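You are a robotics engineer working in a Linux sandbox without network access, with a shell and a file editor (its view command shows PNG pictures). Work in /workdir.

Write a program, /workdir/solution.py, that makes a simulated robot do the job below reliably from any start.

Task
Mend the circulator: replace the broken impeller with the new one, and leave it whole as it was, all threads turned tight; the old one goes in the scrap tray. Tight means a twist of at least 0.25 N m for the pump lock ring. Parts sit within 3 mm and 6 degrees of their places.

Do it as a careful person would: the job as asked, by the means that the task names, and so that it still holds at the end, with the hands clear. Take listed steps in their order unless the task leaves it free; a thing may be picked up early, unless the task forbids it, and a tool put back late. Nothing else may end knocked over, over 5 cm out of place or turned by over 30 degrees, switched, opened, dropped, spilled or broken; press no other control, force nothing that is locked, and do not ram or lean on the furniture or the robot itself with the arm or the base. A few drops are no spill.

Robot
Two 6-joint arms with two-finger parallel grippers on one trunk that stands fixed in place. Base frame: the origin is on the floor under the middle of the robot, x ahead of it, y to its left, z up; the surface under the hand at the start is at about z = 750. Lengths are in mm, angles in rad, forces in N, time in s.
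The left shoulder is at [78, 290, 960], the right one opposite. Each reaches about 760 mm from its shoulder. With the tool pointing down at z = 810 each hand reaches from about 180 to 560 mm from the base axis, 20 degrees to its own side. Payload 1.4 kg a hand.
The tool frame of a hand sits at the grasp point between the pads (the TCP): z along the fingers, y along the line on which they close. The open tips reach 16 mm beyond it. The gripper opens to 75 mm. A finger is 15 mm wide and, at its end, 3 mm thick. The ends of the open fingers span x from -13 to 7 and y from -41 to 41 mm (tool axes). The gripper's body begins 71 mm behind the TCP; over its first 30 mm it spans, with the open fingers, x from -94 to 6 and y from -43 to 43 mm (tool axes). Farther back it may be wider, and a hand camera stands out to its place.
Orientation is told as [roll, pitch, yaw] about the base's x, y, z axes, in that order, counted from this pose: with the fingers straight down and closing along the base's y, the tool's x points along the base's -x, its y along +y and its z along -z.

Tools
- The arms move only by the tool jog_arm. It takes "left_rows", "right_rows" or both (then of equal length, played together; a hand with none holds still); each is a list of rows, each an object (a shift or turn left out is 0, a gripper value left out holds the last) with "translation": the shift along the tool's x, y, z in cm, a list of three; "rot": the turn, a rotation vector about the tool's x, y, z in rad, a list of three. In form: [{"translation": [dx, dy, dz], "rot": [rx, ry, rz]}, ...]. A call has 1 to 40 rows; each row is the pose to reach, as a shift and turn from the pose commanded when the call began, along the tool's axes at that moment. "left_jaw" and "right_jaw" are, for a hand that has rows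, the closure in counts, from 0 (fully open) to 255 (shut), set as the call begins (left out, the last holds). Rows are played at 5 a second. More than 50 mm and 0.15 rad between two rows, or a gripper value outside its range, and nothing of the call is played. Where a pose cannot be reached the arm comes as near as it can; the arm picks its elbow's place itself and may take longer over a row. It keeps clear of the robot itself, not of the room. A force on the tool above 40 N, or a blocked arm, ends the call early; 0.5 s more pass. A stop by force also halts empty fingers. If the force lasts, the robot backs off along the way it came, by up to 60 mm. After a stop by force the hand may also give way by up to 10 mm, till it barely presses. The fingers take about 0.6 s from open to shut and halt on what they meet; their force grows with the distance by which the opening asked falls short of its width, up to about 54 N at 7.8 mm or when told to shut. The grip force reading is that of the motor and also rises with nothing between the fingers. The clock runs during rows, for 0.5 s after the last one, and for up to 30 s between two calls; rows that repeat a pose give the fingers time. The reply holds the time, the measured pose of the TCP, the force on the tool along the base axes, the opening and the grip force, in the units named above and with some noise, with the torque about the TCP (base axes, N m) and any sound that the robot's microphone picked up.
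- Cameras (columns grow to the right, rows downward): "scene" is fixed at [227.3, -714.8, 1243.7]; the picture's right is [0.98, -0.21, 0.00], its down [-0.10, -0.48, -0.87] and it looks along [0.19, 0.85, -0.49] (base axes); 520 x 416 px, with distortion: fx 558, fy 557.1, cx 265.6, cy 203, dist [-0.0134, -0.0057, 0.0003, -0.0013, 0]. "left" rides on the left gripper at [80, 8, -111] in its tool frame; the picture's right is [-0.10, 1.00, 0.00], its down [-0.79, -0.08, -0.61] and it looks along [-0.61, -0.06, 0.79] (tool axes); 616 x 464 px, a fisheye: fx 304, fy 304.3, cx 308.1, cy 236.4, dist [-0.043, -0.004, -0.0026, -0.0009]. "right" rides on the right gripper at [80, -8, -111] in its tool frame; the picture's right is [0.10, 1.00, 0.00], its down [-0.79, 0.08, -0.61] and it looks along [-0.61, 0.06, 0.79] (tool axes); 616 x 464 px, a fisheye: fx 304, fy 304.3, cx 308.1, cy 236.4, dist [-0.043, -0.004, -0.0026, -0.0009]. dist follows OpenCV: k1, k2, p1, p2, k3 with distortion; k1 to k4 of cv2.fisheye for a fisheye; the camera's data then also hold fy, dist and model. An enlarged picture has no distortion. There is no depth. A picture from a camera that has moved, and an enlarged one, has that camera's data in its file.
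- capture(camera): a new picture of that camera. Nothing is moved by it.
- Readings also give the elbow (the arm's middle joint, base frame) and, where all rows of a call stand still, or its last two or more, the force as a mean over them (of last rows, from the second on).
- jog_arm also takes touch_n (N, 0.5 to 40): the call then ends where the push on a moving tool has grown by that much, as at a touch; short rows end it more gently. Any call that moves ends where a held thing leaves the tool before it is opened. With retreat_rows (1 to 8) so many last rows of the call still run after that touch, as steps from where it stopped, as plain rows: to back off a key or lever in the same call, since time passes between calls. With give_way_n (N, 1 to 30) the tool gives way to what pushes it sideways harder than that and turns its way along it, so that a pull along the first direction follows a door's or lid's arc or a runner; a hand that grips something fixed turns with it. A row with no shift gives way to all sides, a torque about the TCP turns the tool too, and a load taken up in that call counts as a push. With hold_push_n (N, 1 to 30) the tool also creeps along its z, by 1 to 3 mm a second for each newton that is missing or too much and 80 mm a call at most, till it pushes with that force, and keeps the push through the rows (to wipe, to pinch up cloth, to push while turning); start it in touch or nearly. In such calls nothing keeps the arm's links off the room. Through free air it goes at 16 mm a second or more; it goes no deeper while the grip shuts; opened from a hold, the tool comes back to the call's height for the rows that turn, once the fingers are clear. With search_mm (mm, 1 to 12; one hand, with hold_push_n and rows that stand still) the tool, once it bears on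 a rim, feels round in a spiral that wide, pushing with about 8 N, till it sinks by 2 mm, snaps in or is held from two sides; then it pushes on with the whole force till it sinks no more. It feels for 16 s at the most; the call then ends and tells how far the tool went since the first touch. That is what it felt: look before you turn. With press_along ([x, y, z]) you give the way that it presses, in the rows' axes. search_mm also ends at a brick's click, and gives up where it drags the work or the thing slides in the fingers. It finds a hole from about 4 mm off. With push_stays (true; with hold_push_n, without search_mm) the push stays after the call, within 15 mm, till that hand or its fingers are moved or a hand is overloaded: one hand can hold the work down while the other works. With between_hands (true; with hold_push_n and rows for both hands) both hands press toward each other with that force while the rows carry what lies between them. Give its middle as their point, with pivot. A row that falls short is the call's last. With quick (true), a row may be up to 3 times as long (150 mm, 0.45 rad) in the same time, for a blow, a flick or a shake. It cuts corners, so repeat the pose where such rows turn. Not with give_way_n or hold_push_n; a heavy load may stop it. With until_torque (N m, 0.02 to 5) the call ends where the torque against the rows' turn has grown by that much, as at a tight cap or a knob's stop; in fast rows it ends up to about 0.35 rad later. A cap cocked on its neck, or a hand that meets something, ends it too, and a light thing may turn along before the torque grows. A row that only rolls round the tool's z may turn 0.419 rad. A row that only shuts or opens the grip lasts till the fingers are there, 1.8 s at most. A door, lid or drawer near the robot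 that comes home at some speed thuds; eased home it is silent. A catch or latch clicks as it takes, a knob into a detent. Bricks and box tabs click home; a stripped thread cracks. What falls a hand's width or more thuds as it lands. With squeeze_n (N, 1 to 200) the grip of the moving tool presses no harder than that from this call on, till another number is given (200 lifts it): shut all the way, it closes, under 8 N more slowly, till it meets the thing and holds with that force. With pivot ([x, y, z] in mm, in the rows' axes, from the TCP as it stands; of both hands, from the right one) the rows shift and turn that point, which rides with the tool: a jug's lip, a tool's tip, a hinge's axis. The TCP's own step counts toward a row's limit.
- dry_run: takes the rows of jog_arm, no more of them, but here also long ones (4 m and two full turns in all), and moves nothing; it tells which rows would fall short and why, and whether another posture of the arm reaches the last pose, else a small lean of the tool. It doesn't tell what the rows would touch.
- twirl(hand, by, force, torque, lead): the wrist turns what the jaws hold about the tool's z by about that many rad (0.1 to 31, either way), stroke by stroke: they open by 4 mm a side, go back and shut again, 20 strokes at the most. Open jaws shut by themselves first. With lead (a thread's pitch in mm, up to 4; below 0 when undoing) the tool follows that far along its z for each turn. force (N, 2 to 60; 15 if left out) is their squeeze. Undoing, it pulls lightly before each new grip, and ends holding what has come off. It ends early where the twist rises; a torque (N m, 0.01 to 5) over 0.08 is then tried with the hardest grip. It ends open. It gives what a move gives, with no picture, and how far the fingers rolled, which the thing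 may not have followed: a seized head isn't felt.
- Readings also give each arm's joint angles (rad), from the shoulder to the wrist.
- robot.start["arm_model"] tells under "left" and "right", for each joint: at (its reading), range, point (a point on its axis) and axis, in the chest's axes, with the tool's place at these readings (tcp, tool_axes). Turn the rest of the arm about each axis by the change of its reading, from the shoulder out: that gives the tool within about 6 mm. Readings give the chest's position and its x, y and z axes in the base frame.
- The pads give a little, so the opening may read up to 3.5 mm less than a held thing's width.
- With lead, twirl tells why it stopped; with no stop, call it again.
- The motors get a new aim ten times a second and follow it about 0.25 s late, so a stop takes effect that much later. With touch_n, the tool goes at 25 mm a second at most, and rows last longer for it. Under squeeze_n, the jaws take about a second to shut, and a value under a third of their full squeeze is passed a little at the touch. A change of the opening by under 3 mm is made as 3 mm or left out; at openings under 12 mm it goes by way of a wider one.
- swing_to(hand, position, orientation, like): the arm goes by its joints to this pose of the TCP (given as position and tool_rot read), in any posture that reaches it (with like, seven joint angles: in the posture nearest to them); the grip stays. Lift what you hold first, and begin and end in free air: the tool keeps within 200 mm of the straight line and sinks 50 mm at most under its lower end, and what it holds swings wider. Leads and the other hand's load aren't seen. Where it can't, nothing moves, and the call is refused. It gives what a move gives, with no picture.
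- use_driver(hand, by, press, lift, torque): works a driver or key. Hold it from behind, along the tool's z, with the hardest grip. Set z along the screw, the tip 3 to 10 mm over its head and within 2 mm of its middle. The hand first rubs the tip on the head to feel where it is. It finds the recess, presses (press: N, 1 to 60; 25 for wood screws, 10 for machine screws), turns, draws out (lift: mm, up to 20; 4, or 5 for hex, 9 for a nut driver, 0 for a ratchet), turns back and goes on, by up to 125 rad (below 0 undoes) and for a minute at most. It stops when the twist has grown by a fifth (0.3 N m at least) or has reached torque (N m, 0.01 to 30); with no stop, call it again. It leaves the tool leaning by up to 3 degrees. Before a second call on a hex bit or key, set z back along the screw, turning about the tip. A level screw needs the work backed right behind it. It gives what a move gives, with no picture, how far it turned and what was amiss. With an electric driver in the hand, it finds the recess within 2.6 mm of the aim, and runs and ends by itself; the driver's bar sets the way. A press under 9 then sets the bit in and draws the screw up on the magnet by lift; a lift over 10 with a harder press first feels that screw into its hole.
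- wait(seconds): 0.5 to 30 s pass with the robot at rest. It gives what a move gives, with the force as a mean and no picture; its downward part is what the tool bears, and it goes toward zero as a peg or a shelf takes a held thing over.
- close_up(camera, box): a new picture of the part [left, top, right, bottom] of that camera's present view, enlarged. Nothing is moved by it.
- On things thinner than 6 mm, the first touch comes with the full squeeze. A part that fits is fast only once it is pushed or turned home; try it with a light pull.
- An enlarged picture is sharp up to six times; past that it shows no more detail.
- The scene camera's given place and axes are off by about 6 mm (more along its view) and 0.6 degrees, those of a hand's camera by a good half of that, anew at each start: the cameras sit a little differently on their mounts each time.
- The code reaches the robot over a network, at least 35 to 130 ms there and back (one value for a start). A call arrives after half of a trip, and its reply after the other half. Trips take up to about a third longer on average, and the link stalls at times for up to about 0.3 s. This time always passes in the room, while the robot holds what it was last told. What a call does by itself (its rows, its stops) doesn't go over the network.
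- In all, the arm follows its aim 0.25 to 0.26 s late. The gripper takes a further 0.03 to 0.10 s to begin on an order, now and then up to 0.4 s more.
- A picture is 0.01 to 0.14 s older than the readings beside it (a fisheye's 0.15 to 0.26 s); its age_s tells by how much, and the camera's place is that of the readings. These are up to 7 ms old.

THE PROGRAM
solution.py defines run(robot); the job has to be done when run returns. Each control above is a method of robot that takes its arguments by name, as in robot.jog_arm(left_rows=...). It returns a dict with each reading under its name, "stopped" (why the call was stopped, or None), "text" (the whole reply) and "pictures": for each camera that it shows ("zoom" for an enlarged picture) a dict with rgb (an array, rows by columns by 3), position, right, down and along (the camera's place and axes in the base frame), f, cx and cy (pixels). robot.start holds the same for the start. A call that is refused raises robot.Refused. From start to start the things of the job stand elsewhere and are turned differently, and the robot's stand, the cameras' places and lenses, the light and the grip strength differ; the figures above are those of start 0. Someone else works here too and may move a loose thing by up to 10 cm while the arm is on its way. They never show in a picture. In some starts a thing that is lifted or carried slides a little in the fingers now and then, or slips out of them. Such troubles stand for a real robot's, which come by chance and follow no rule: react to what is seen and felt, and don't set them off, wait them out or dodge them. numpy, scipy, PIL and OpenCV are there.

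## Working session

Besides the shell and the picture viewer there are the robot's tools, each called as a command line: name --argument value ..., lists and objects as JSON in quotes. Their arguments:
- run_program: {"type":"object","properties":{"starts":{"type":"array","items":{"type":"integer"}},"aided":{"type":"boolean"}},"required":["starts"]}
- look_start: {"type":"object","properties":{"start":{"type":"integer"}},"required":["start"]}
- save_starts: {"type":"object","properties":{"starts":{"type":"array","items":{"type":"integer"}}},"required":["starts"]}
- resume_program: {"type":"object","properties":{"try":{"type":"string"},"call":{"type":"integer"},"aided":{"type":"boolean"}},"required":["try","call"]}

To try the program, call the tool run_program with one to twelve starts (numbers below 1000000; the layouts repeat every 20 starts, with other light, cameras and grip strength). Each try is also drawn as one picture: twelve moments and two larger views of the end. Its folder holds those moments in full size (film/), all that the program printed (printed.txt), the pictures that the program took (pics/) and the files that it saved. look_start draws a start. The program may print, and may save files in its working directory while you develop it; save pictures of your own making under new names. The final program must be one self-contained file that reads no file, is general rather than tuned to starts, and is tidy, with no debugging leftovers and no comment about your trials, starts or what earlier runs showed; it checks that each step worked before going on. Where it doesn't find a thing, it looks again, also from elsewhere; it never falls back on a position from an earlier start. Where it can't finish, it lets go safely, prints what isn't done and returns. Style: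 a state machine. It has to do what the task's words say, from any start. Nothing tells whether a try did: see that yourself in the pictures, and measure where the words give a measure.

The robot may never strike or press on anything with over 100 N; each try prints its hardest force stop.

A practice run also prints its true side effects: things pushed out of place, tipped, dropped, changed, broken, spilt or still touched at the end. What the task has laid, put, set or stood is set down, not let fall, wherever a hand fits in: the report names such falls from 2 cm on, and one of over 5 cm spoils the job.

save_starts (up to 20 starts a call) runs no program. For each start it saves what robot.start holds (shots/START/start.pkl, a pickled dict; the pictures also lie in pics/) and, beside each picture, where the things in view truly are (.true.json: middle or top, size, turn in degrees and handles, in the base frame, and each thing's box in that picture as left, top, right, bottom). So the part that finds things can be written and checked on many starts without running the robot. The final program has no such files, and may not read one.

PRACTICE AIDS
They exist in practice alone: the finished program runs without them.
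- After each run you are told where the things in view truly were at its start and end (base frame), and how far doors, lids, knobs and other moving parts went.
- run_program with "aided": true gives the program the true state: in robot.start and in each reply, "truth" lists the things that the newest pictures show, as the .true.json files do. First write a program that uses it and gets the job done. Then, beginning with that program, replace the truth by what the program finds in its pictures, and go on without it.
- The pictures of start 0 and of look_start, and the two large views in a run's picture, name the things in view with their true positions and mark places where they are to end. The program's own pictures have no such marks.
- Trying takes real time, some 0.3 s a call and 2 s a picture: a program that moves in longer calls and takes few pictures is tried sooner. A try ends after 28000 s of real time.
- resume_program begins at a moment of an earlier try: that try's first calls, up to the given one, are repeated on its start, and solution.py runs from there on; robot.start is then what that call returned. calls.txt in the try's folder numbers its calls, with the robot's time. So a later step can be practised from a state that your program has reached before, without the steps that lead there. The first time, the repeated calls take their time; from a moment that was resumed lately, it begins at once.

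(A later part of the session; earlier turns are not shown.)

View /tmp/m.png

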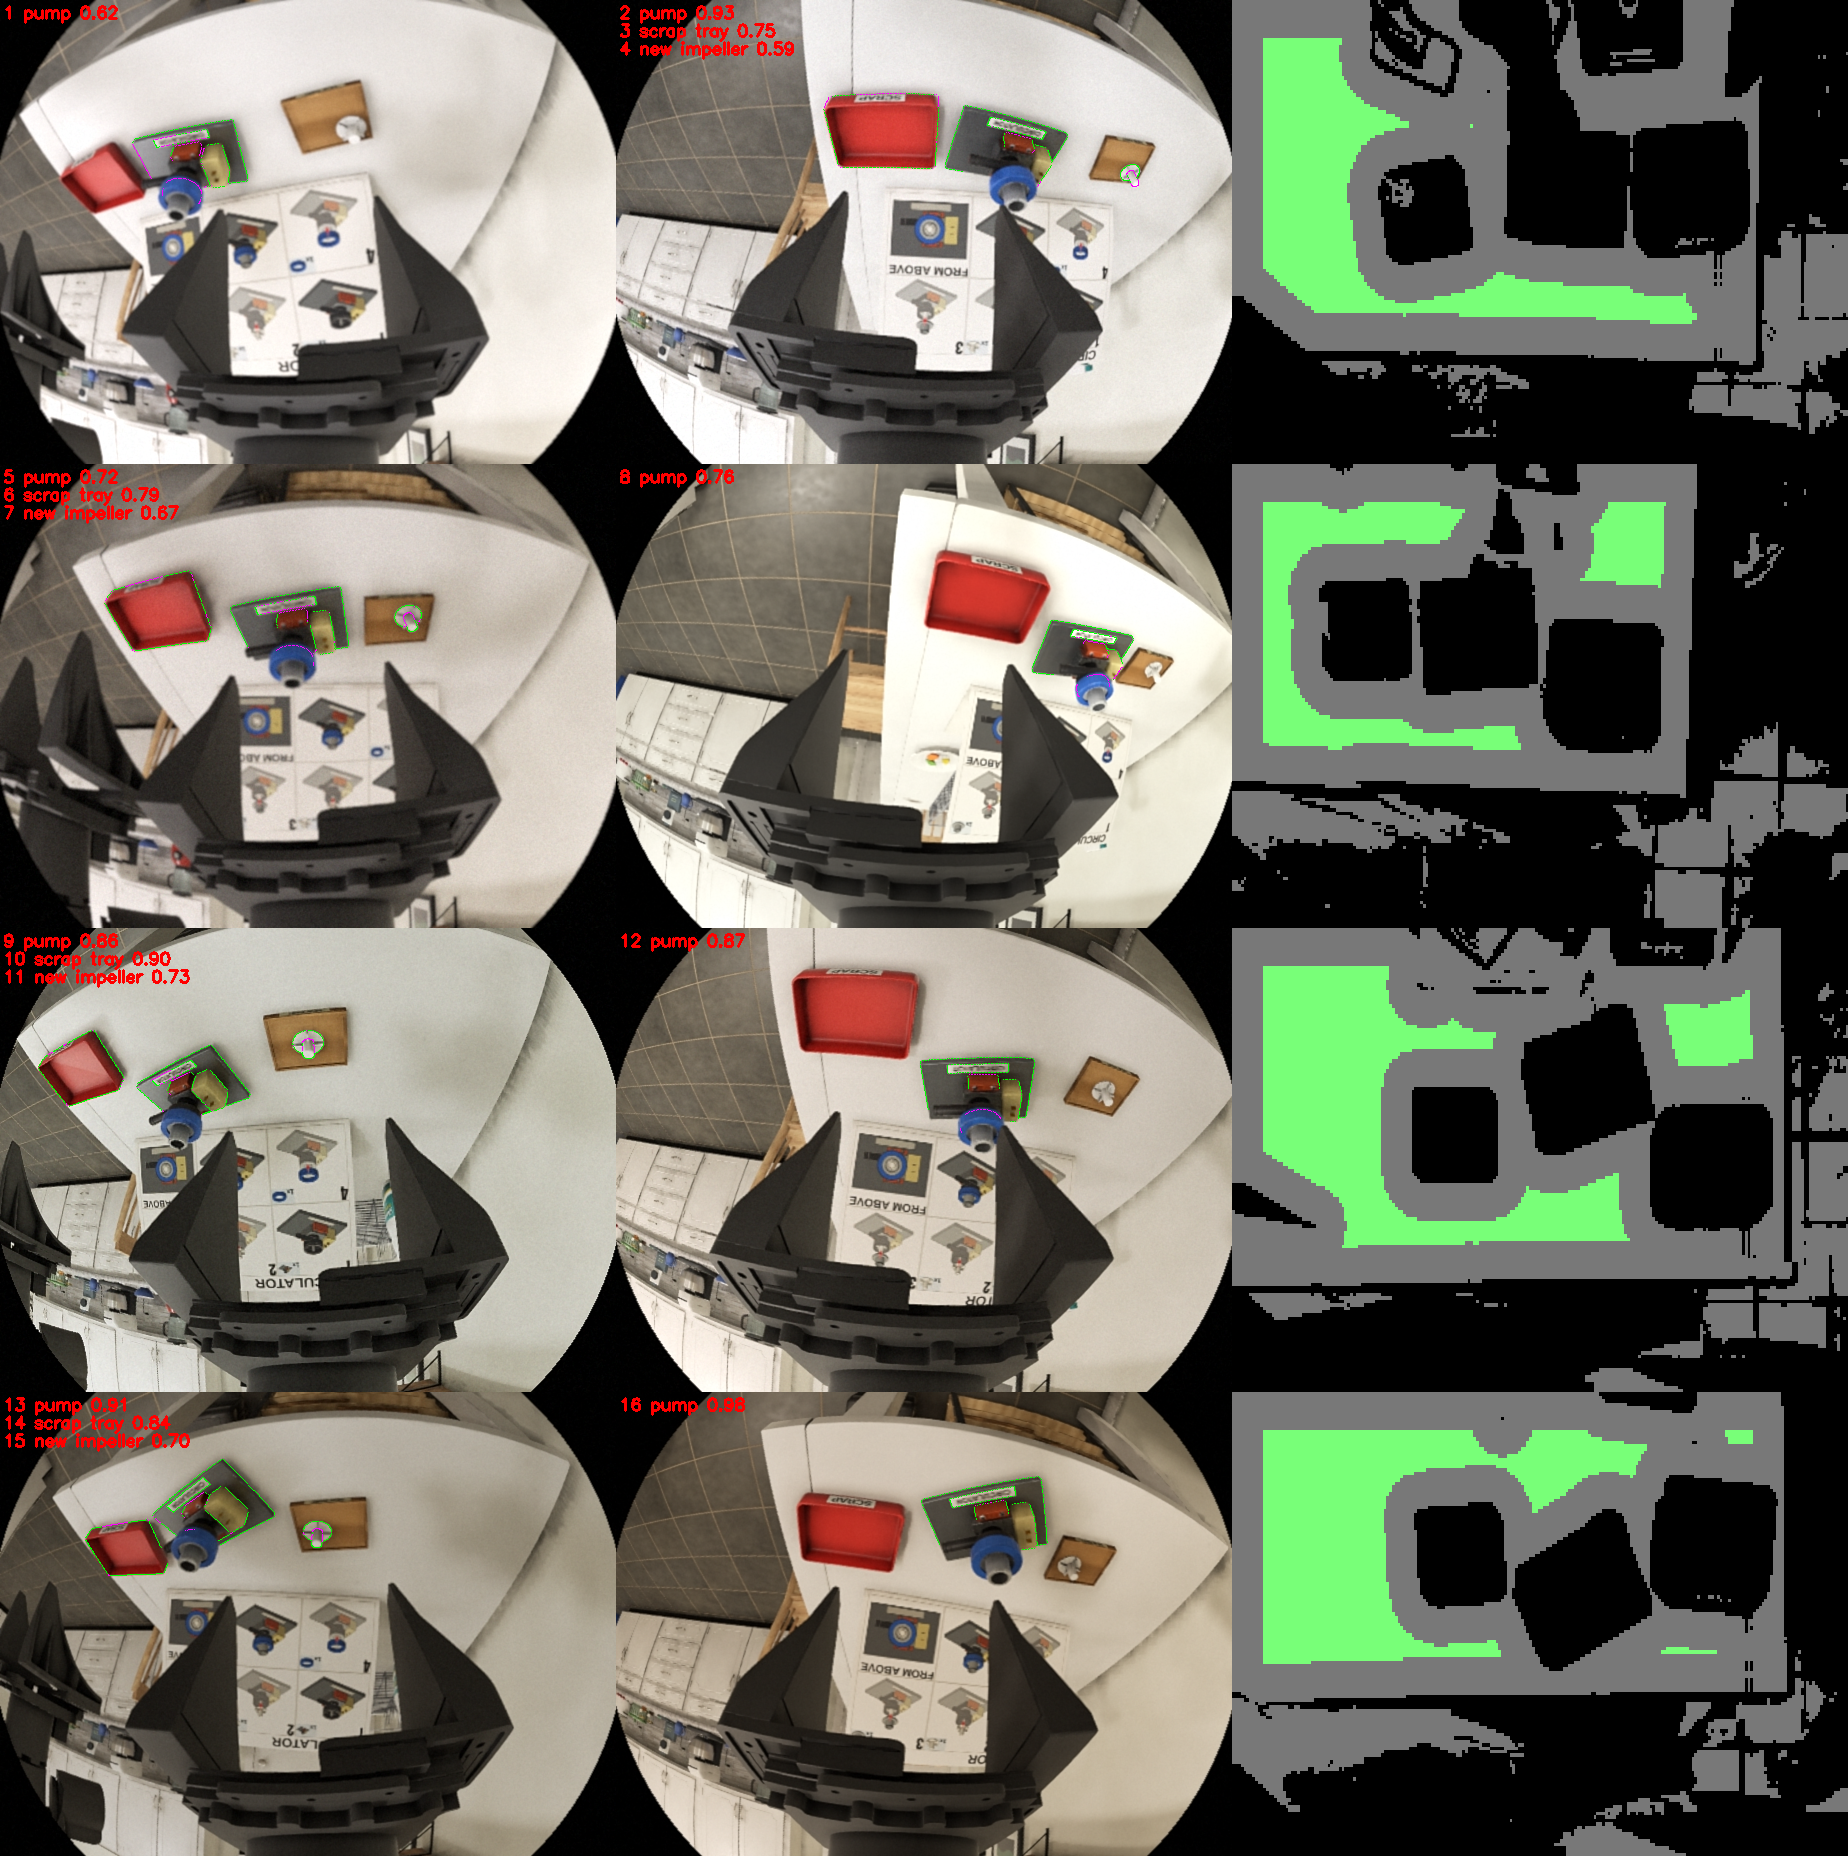

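```bash
cd /workdir; ls dev runs; cat dev/build.py dev/lib.py dev/p0_dev.py dev/p1_geometry.py dev/p2_solids.py
```

```text
dev:
base.py
build.py
bundle.py
e1.py
e2.py
e3.py
e4.py
fit0.py
geo.py
hand0.py
hand1.py
lib.py
mont.py
p0_dev.py
p1_geometry.py
p2_solids.py
p3_view.py
p4_models.py
p5_hand.py
p6_bench.py
util.py
x0.py
x1.py
x2.py
x3.py
x4.py
x5.py

runs:
002_start0
003_start0
004_start4
005_start4
006_start4
007_start4
008_start4
009_start0
010_start15
010_start6
011_start4
012_start4
013_start4
014_start15
014_start26
014_start4
015_start0
015_start1
015_start11
015_start14
015_start16
015_start18
015_start19
015_start2
015_start3
015_start5
015_start7
015_start9
import sys,glob,re
# usage: build.py [final] [extra files]
final='final' in sys.argv
files=sorted(glob.glob('/workdir/dev/p[1-9]_*.py'))
if not final: files=['/workdir/dev/p0_dev.py']+files+[a for a in sys.argv[1:] if a.endswith('.py')]
text='\n\n\n'.join(open(f).read().strip('\n') for f in files)+'\n'
if final: text=''.join(l for l in text.splitlines(True) if not l.rstrip().endswith('# dev'))
open('/workdir/solution.py','w').write(text)
compile(text,'solution.py','exec');print(len(text.splitlines()),'lines')
import sys,os,glob
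_here='/workdir/dev/'
def parts(upto=9):
    return [f for f in sorted(glob.glob(_here+'p[0-9]_*.py')) if int(os.path.basename(f)[1])<=upto]
for _f in parts(int(os.environ.get('UPTO',9))): exec(compile(open(_f).read(),_f,'exec'))
exec(open(_here+'util.py').read())
import numpy as np, pickle
np.set_printoptions(precision=2, suppress=True, linewidth=200)
DEV = dict(calls=0, truth={}, fits=[], verbose=True)
def dev(*a):
    print('  ', *[round(float(x), 2) if isinstance(x, (float, np.floating)) else x for x in a])
def dev_call(hand, target, options):
    r = hand.reply
    extra = [l[:150] for l in r['text'].split('\n') if not l.startswith(('left_', 'right_', 'chest', 't:')) and 'joints allow' not in l and l.strip()]
    opts = {k: v for k, v in options.items() if not k.endswith('rows')}
    if DEV['verbose'] or extra:
        print('      t%.0f' % r['t'], hand.side[0], len(options[hand.side + '_rows']), opts, 'at', hand.pose[:3, 3], 'miss', (hand.pose[:3, 3] - target[:3, 3]).round(1),
          np.degrees(rotvec(hand.pose[:3, :3] @ target[:3, :3].T)).round(1), 'F', hand.sense('wrist_force'), 'T', hand.sense('torque'), 'gap', hand.gap, 'lee %.2f' % hand.leeway(hand.pose), *extra)
def dev_truth(r):
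    for t in r.get('truth', []): DEV['truth'][t['name']] = t
def dev_show():
    if DEV['truth']: print('      truth', [(n[-14:], t['centre'], t['yaw'], t['tilt']) for n, t in DEV['truth'].items() if n.startswith(('pump', 'new', 'broken', 'circulator m'))])
def dev_fit(view, thing, fit):
    DEV['n'] = DEV.get('n', 0) + 1
    if fit is None or not hasattr(fit, 'debug'): dev('fit', DEV['n'], thing.name, 'none'); return
    rows, now, normals, miss, matched, weight = fit.debug
    if not hasattr(view, 'over'): view.over = view.rgb.astype(np.uint8).copy(); view.no = DEV['n']; view.k = 0
    for p, k in zip(now, matched): cv2.circle(view.over, tuple(int(round(x)) for x in p), 0 if view.fisheye else 1, (0, 255, 0) if k else (255, 0, 255), -1)
    view.k += 1
    cv2.putText(view.over, '%d %s %.2f' % (DEV['n'], thing.name, fit.share), (3, 18 * view.k), 0, .55, (255, 0, 0), 2)
    if DEV.get('save', True): cv2.imwrite('fit_%03d.jpg' % view.no, view.over[..., ::-1])
    dev('fit', DEV['n'], thing.name, fit.share, fit.count)
"""Replaces the circulator's impeller.

The arms' readings are only good to some millimetres and degrees, so every grasp and every
insertion is aimed by fitting outlines of the known parts to pictures from the hand's camera.
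Lengths are in mm and angles in rad; a pose is a 4 x 4 matrix.
"""
from dataclasses import dataclass
from enum import Enum
from operator import itemgetter

import cv2
import numpy as np
from scipy.spatial.transform import Rotation

UP = np.array([0.0, 0.0, 1.0])
TOOL_DOWN = np.diag([-1.0, 1.0, -1.0])
first = itemgetter(0)


# ---------------------------------------------------------------- geometry

def rotation(vector):
    return cv2.Rodrigues(np.asarray(vector, float))[0]


def rotvec(matrix):
    return Rotation.from_matrix(matrix).as_rotvec()


def frame(position=(0, 0, 0), axes=None):
    pose = np.eye(4)
    pose[:3, 3] = position
    if axes is not None:
        pose[:3, :3] = axes
    return pose


def inverse(pose):
    return frame(-pose[:3, :3].T @ pose[:3, 3], pose[:3, :3].T)


def apply(pose, points):
    return np.asarray(points, float) @ pose[:3, :3].T + pose[:3, 3]


def norm(vector):
    return np.linalg.norm(vector, axis=-1)


def unit(vector):
    vector = np.asarray(vector, float)
    return vector / np.maximum(norm(vector), 1e-9)[..., None]


def wrap(angle):
    return (angle + np.pi) % (2 * np.pi) - np.pi


def angle_between(a, b):
    return np.arctan2(norm(np.cross(a, b)), np.dot(a, b))


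def aligning(a, b):
    """The smallest rotation that takes direction a to direction b."""
    return rotation(unit(np.cross(a, b)) * angle_between(a, b))


def turned(pose, turn, point):
    """The pose after a rotation about a point."""
    return frame(point - turn @ point, turn) @ pose


def raised(pose, height):
    return frame(height * UP) @ pose


def tool_axes(yaw, lean=0.0):
    """Fingers down, leaning away from the camera's side about the line on which they close."""
    return rotation([0, 0, yaw]) @ rotation([0, -lean, 0]) @ TOOL_DOWN


# ---------------------------------------------------------------- solids and their outlines

LIGHT, DARK, BLUE, RED, YELLOW, ANY = range(6)


def marks(points, tangents, outwards, colour):
    """Outline points as rows: place, tangent, the side on which the colour ends, the colour."""
    columns = [np.broadcast_to(part, points.shape) for part in (points, tangents, outwards)]
    return np.column_stack(columns + [np.full(len(points), colour)])


def segment(start, end, outward, colour, spacing=2.0):
    start, end = np.asarray(start, float), np.asarray(end, float)
    count = max(1, int(norm(end - start) / spacing))
    share = (np.arange(count)[:, None] + 0.5) / count
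    return marks(start + share * (end - start), unit(end - start), outward, colour)


def span_within(start, way, low, high):
    """The part of the rays start + t * way that lies between two bounds."""
    way = np.where(np.abs(way) < 1e-9, 1e-9, way)
    first, second = (low - start) / way, (high - start) / way
    return np.minimum(first, second), np.maximum(first, second)


@dataclass
class Box:
    low: tuple
    high: tuple
    colour: int = None
    bevel: float = 0.0

    def outline(self, eye):
        bounds = np.array([np.add(self.low, self.bevel), np.subtract(self.high, self.bevel)])
        axes, rows = np.eye(3), []
        for along in range(3):
            u, v = (along + 1) % 3, (along + 2) % 3
            for i, j in ((0, 0), (0, 1), (1, 0), (1, 1)):
                start, end = bounds.copy()
                start[u] = end[u] = bounds[i, u]
                start[v] = end[v] = bounds[j, v]
                faces = np.array([(2 * i - 1) * axes[u], (2 * j - 1) * axes[v]])
                if np.prod(faces @ (eye - start)) < 0 and end[along] - start[along] > 2:
                    outward = unit(np.cross(axes[along], eye - start))
                    outward *= np.sign(outward @ faces.sum(0))
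                    rows.append(segment(start + self.bevel * outward, end + self.bevel * outward,
                                        outward, self.colour))
        return np.vstack(rows)

    def hides(self, points, eye):
        inset = 0.2 + 0.4 * self.bevel
        enter, leave = span_within(points, eye - points, np.add(self.low, inset), np.subtract(self.high, inset))
        return np.maximum(enter.max(1), 0) < np.minimum(leave.min(1), 1)


@dataclass
class Tube:
    """A hollow or solid cylinder about z; walls are those that are drawn: 1 outer, -1 inner."""
    inner: float
    outer: float
    bottom: float
    top: float
    colour: int = None
    walls: tuple = (1,)
    creases: bool = False

    def outline(self, eye):
        rows = []
        for side in self.walls:
            radius = self.outer if side > 0 else self.inner
            angles = np.linspace(0, 2 * np.pi, int(3 * radius) + 20, endpoint=False)
            radial = np.column_stack([np.cos(angles), np.sin(angles), 0 * angles])
            for height, end in ((self.top, 1), (self.bottom, -1)):
                points = radius * radial + height * UP
                wall_seen = side * ((eye - points) * radial).sum(1) > 0
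                end_seen = end * (eye[2] - height) > 0
                rim = marks(points, np.cross(UP, radial), side * radial + end * UP, self.colour)
                rows.append(rim[wall_seen != end_seen])
                if self.creases and end_seen:
                    rim[:, 9] = ANY
                    rows.append(rim[wall_seen])
        if 1 in self.walls and norm(eye[:2]) > self.outer and self.top - self.bottom > 4:
            for side in (1, -1):
                angle = np.arctan2(eye[1], eye[0]) + side * np.arccos(self.outer / norm(eye[:2]))
                foot = self.outer * np.array([np.cos(angle), np.sin(angle), 0])
                rows.append(segment(foot + self.bottom * UP, foot + self.top * UP, foot, self.colour))
        return np.vstack(rows)

    def hides(self, points, eye):
        way = eye - points
        enter, leave = span_within(points[:, 2], way[:, 2], self.bottom + 0.1, self.top - 0.1)
        enter, leave = np.maximum(enter, 0), np.minimum(leave, 1)
        closest = -(points[:, :2] * way[:, :2]).sum(1) / np.maximum((way[:, :2] ** 2).sum(1), 1e-9)
        shares = np.stack([enter, leave, np.clip(closest, enter, leave)])
        radii = norm(points[:, :2] + shares[..., None] * way[:, :2])
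        return (enter < leave) & (radii[2] < self.outer - 0.1) & (radii[:2].max(0) > self.inner + 0.1)


@dataclass
class Wedge:
    """A convex solid: the points p with normals @ p <= offsets."""
    normals: np.ndarray
    offsets: np.ndarray
    colour: int = None

    def hides(self, points, eye):
        enter, leave = span_within(points @ self.normals.T, (eye - points) @ self.normals.T, -1e6, self.offsets)
        return np.maximum(enter.max(1), 0) < np.minimum(leave.min(1), 1)


@dataclass
class Lines:
    """Marks that lie on a surface and hide nothing."""
    rows: np.ndarray
    colour: int = ANY

    def outline(self, eye):
        return self.rows

    def hides(self, points, eye):
        return np.zeros(len(points), bool)


def hidden(points, groups):
    """Which points, in the camera's frame, lie behind the groups, each a list of solids with its pose."""
    behind = np.zeros(len(points), bool)
    for solids, pose in groups:
        local, eye = apply(inverse(pose), points), inverse(pose)[:3, 3]
        behind |= np.any([solid.hides(local, eye) for solid in solids], axis=0)
    return behind


def visible_outline(solids, pose, others):
    """The outline of solids at a pose in the camera's frame, less what they or the others hide."""
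    eye = inverse(pose)[:3, 3]
    rows = np.vstack([solid.outline(eye) for solid in solids if solid.colour is not None])
    return rows[~hidden(apply(pose, rows[:, :3]), [(solids, pose), *others])]
```

```bash
cd /workdir; cat dev/p3_view.py dev/p4_models.py
```

```text
# ---------------------------------------------------------------- pictures

TABLE = 750.0
CELL = 4.0
GRID = np.moveaxis(np.mgrid[140:680:CELL, -420:460:CELL, 0:1], 0, -1)[:, :, 0]


@dataclass
class Fit:
    """A pose with the share and the number of outline points that the picture bears out."""
    pose: np.ndarray
    share: float
    count: int


class View:
    """One picture with its camera model. Poses given to its methods are in the camera's frame."""

    def __init__(self, picture):
        self.rgb = picture['rgb'].astype(np.float32)
        axes = np.stack([picture['right'], picture['down'], picture['along']], 1)
        self.pose = frame(picture['position'], Rotation.from_matrix(axes).as_matrix())
        self.focal = np.array([picture['f'], picture.get('fy', picture['f'])])
        self.centre = np.array([picture['cx'], picture['cy']])
        self.size = np.array(self.rgb.shape[1::-1])
        self.fisheye = picture.get('model') == 'fisheye'
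        self.dist = np.array(picture.get('dist', [0]), float)
        self.slopes = {}

    def project(self, points):
        points = np.asarray(points, float)
        if self.fisheye:
            radius = np.maximum(norm(points[..., :2]), 1e-9)
            angle = np.minimum(np.arctan2(radius, points[..., 2]), 1.5)
            bent = angle * np.polyval(np.r_[self.dist[::-1], 1], angle ** 2)
            plane = points[..., :2] * (bent / radius)[..., None]
        else:
            plane = points[..., :2] / np.maximum(points[..., 2:], 1e-3)
        return plane * self.focal + self.centre

    def shows(self, pixels, margin=3):
        inside = ((pixels > margin) & (pixels < self.size - 1 - margin)).all(-1)
        return inside & (norm((pixels - self.centre) / self.focal) < 0.97) if self.fisheye else inside

    @staticmethod
    def sample(image, pixels):
        pixels = pixels.astype(np.float32)
        return cv2.remap(image, pixels[..., 0], pixels[..., 1], cv2.INTER_LINEAR, borderMode=cv2.BORDER_REPLICATE)

    @staticmethod
    def channels(rgb):
        """How much of each outline colour there is, scaled so that 1 is a clear difference."""
        red, green, blue = np.moveaxis(rgb, -1, 0)
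        level = (red + green + blue) / 3 + 15
        light = 5 * np.log(level)
        return np.stack([light, -light, 5 * (blue - red) / level, 5 * (red - green) / level,
                         12 * (green - blue) / level, 3 * light], -1)

    def trace(self, rows, pose):
        """Pixels of the outline points that lie in the picture, with their outward normals."""
        rows = rows[self.shows(self.project(apply(pose, rows[:, :3])))]
        pixels = self.project(apply(pose, rows[:, :3]))
        along, outward = (self.project(apply(pose, rows[:, :3] + 0.05 * rows[:, k:k + 3])) - pixels for k in (3, 6))
        normals = unit(along[:, ::-1] * [1, -1])
        return rows, pixels, normals * np.sign((normals * outward).sum(1))[:, None]

    def from_above(self, camera, height):
        """The colours on the grid at this height, and which of its cells are in the picture."""
        pixels = self.project(apply(inverse(camera), GRID + height * UP))
        return self.channels(self.sample(cv2.GaussianBlur(self.rgb, (0, 0), 1.2), pixels)), self.shows(pixels)

    def agreement(self, rows, pixels, normals, blur):
        """Mean support, from 0 to 1, of the picture for outline points at these pixels."""
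        if blur not in self.slopes:
            smooth = self.channels(cv2.GaussianBlur(self.rgb, (0, 0), blur))
            self.slopes[blur] = np.stack(np.gradient(smooth, axis=(1, 0)), -1) * 2.5 * blur
        column, row = np.moveaxis(np.clip(np.round(pixels), 0, self.size - 1).astype(int), -1, 0)
        colours = rows[:, 9].astype(int)
        slope = self.slopes[blur][row, column, colours]
        drop = -(slope * normals).sum(-1)
        drop = np.where(colours == ANY, np.abs(drop), np.maximum(drop, 0))
        return ((drop / np.hypot(norm(slope), 0.6)) ** 3).mean(-1)

    def shifted(self, solids, pose, others, reach):
        """Slides the outline across the line of sight by up to reach and returns the best score and pose."""
        rows, pixels, normals = self.trace(visible_outline(solids, pose, others), pose)
        if len(rows) < 20:
            return 0.0, pose
        middle = apply(pose, rows[:, :3].mean(0))
        across = unit(np.cross(np.eye(3)[:2], middle))
        gain = (self.project(middle + 0.1 * across) - self.project(middle)).T / 0.1
        span = reach * norm(gain).max()
        step = max(1.5, np.round(span / 16))
        steps = np.arange(-(span // step) - 1, span // step + 2) * step
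        shifts = np.stack(np.meshgrid(steps, steps), -1).reshape(-1, 1, 2)
        pick = slice(None, None, max(1, len(rows) // 120))
        scores = self.agreement(rows[pick], pixels[pick] + shifts, normals[pick], step)
        moved = middle + np.linalg.solve(gain, shifts[scores.argmax(), 0]) @ across
        return scores.max(), frame(unit(moved) * norm(middle) - middle) @ pose

    def edges(self, rows, pixels, normals, reach):
        """Offsets along the normals at which edges of the right colour lie, and their strengths."""
        offsets = np.arange(-reach - 2, reach + 2.1, 0.5)
        strips = self.sample(cv2.GaussianBlur(self.rgb, (0, 0), 0.8), pixels[:, None] + offsets[:, None] * normals[:, None])
        colours = rows[:, 9].astype(int)
        values = self.channels(strips)[np.arange(len(rows)), :, colours]
        drop = values[:, :-8] - values[:, 8:]
        drop = np.where(colours[:, None] == ANY, np.abs(drop), drop)
        steep = norm(strips[:, 5:-1] - strips[:, 1:-5])
        before, here, after = steep[:, :-2], steep[:, 1:-1], steep[:, 2:]
        peak = (here >= before) & (here > after) & (drop > 0.5)
        fine = 0.25 * (before - after) / np.minimum(before - 2 * here + after, -1e-6)
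        return offsets[4:-4] + np.where(peak, fine, 0), peak * np.tanh(drop / 2)

    def fit(self, solids, pose, others, slack, reach=8):
        """Refines a pose on the picture's edges; slack is how far (mm, rad) the guess may be off."""
        guess, scale = pose, np.repeat(slack, 3)
        tolerance = 0.7 if self.fisheye else 1.2
        for width in np.geomspace(reach, 2 * tolerance, 5):
            rows, pixels, normals = self.trace(visible_outline(solids, pose, others), pose)
            if len(rows) < 20:
                return Fit(guess, 0.0, 0)
            offsets, strength = self.edges(rows, pixels, normals, np.ceil(1.5 * width))
            for sigma in np.geomspace(width, width / 3, 4):
                now = self.project(apply(pose, rows[:, :3]))
                misses = offsets - ((now - pixels) * normals).sum(1)[:, None]
                support = strength * np.exp(-0.5 * (misses / sigma) ** 2)
                best = np.arange(len(rows)), support.argmax(1)
                miss, weight = misses[best], 0.3 * support[best] / max(sigma / 2, tolerance / 2) ** 2
                probes = [pose @ frame(step[:3], rotation(step[3:])) for step in np.diag(scale) * 1e-4]
                jacobian = np.stack([((self.project(apply(probe, rows[:, :3])) - now) * normals).sum(1) / 1e-4
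                                     for probe in probes], 1)
                back = inverse(pose) @ guess
                information = jacobian.T @ (weight[:, None] * jacobian) + np.eye(6)
                pull = np.r_[back[:3, 3], cv2.Rodrigues(back[:3, :3])[0][:, 0]] / scale
                step = scale * np.linalg.solve(information, jacobian.T @ (weight * miss) + pull)
                pose = pose @ frame(step[:3], rotation(step[3:]))
        matched = (np.abs(miss) < tolerance) & (weight > 0)
        fit = Fit(pose, matched.mean(), matched.sum()); fit.debug = (rows, now, normals, miss, matched, weight); return fit  # dev
        return Fit(pose, matched.mean(), matched.sum())


# ---------------------------------------------------------------- the things

PITCH = 2.5 / (2 * np.pi)
PAD = np.array([-1.0, 0.0, 10.0])


def label_lines(half_width, near, far, height):
    long_sides = [segment((-half_width, y, height), (half_width, y, height), (0, side, 0), LIGHT)
                  for y, side in ((near, -1), (far, 1))]
    ends = [segment((side * half_width, near, height), (side * half_width, far, height), (side, 0, 0), LIGHT, 0.7)
            for side in (-1, 1)]
    return Lines(np.vstack(long_sides + ends))


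def finger_lines(gap):
    """The outline of the fingers as the hand's camera sees it, in the tool's frame."""
    edges = [((5, 0, 15.7), (-5.7, 0, 15.85), (0, 0, 1), 0.7), ((-5.7, 0, 15.85), (-18.6, 0, 1.7), (-1, 0, 1), 1),
             ((5, 0.4, 15.55), (5, 2, 15.55), (0, 0, 1), 0.3), ((6, 2.16, 14), (6, 7.2, -13.7), (0, 1, 0), 1.5),
             ((6, 7.2, -13.7), (6, 24.7, -54.5), (0, 1, 0), 3)]
    inner = np.array([0, gap / 2, 0])
    return [Lines(np.vstack([segment((start + inner) * flip, (end + inner) * flip, outward * flip, DARK, spacing)
                             for start, end, outward, spacing in edges
                             for flip in (np.ones(3), np.array([1, -1, 1]))]))]


def gripper_solids(gap):
    normals = np.array([(0, -1, 0), (1, 0, 0), (0, 0, 1), (-0.738, 0, 0.675), (0, 1, 0.32), (0, 0, -1)])
    offsets = np.array([0.6 - gap / 2, 8, 17, 16, gap / 2 + 8.6, 75])
    return [Wedge(normals, offsets), Wedge(normals * [1, -1, 1], offsets), Box((-100, -75, -250), (12, 75, -55))]


def standing(position, axis=UP):
    return frame(position, aligning(UP, axis))


@dataclass(eq=False)
class Thing:
    """Its solids stand on the plane z = 0 of its pose, which is None until it has been seen.

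    The beacon is a patch by which to spot it: its colour, its place on the thing and its radius.
    """
    name: str
    solids: list
    size: tuple
    beacon: tuple
    pose: np.ndarray = None

    def corners(self):
        return apply(self.pose, np.mgrid[-0.5:1, -0.5:1, 0:2].reshape(3, -1).T * self.size)


@dataclass(eq=False)
class Part(Thing):
    """A round part of the pump.

    seat and entry are its foot's heights over the table when it is home and when it first meets the pump;
    hold is the height over its foot at which the pads take it, width the gap that they then read.
    """
    seat: float = 0.0
    entry: float = 0.0
    hold: float = 0.0
    width: float = 0.0
    opening: float = 0.0

    def grasp(self, lean):
        """Its pose in the frame of a tool that holds it with this lean."""
        return frame(PAD) @ inverse(frame(self.hold * UP, tool_axes(0, lean)))


def make_pump():
    solids = [Box((-75, -55, 2.5), (75, 55, 12.1), DARK, 1), label_lines(40.2, -51.6, -37.4, 12.1),
              Box((-26, -34.1, 12), (14.1, -24, 34), RED, 1.6), Box((-26, 24, 12), (14.1, 34.1, 34), RED, 1.6),
              Box((-55.2, -27, 12), (-29.3, 27, 45.8), YELLOW, 3.8), Box((-32, -25, 12), (22, 25, 36)),
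              Box((20, -20, 56), (66, -2, 72)), Tube(0, 17, 36, 58), Tube(0, 25.5, 57, 62),
              Tube(21.5, 25.5, 57, 80), Tube(21.5, 26.45, 70, 77.3, DARK)]
    return Thing('pump', solids, (150, 110, 84), (YELLOW, (-42, 0, 38), 18))


def make_tray():
    return Thing('scrap tray', [Box((-69, -54, 0), (69, 54, 28), RED, 2)], (140, 110, 28), (RED, (0, 0, 16), 55))


def make_ring():
    solids = [Tube(27, 30, 0, 15.2, BLUE), Tube(20, 28, 13.1, 16.4, BLUE, (-1,))]
    return Part('lock ring', solids, (60, 60, 16.4), (BLUE, (0, 0, 12), 35),
                seat=70.5, entry=83, hold=10.5, width=58.4, opening=75)


def make_cover():
    solids = [Tube(10, 21, 0, 6), Tube(10, 25.9, 5.9, 8.9, ANY), Tube(10, 13.6, 8, 34),
              Tube(9.9, 12, 0, 34, LIGHT, (-1,), True)]
    return Part('cover', solids, (52, 52, 34), (DARK, (0, 0, 20), 22),
                seat=74, entry=80, hold=22, width=26, opening=50)


def make_impeller(name, colour, beacon):
    solids = [Tube(0, 19.6, 0, 1.5, colour), Tube(0, 7.1, 1.5, 25.3, colour)]
    return Part(name, solids, (39, 39, 28), (beacon, (0, 0, 6), 18),
                seat=64, entry=84, hold=21, width=12.8, opening=27)
```

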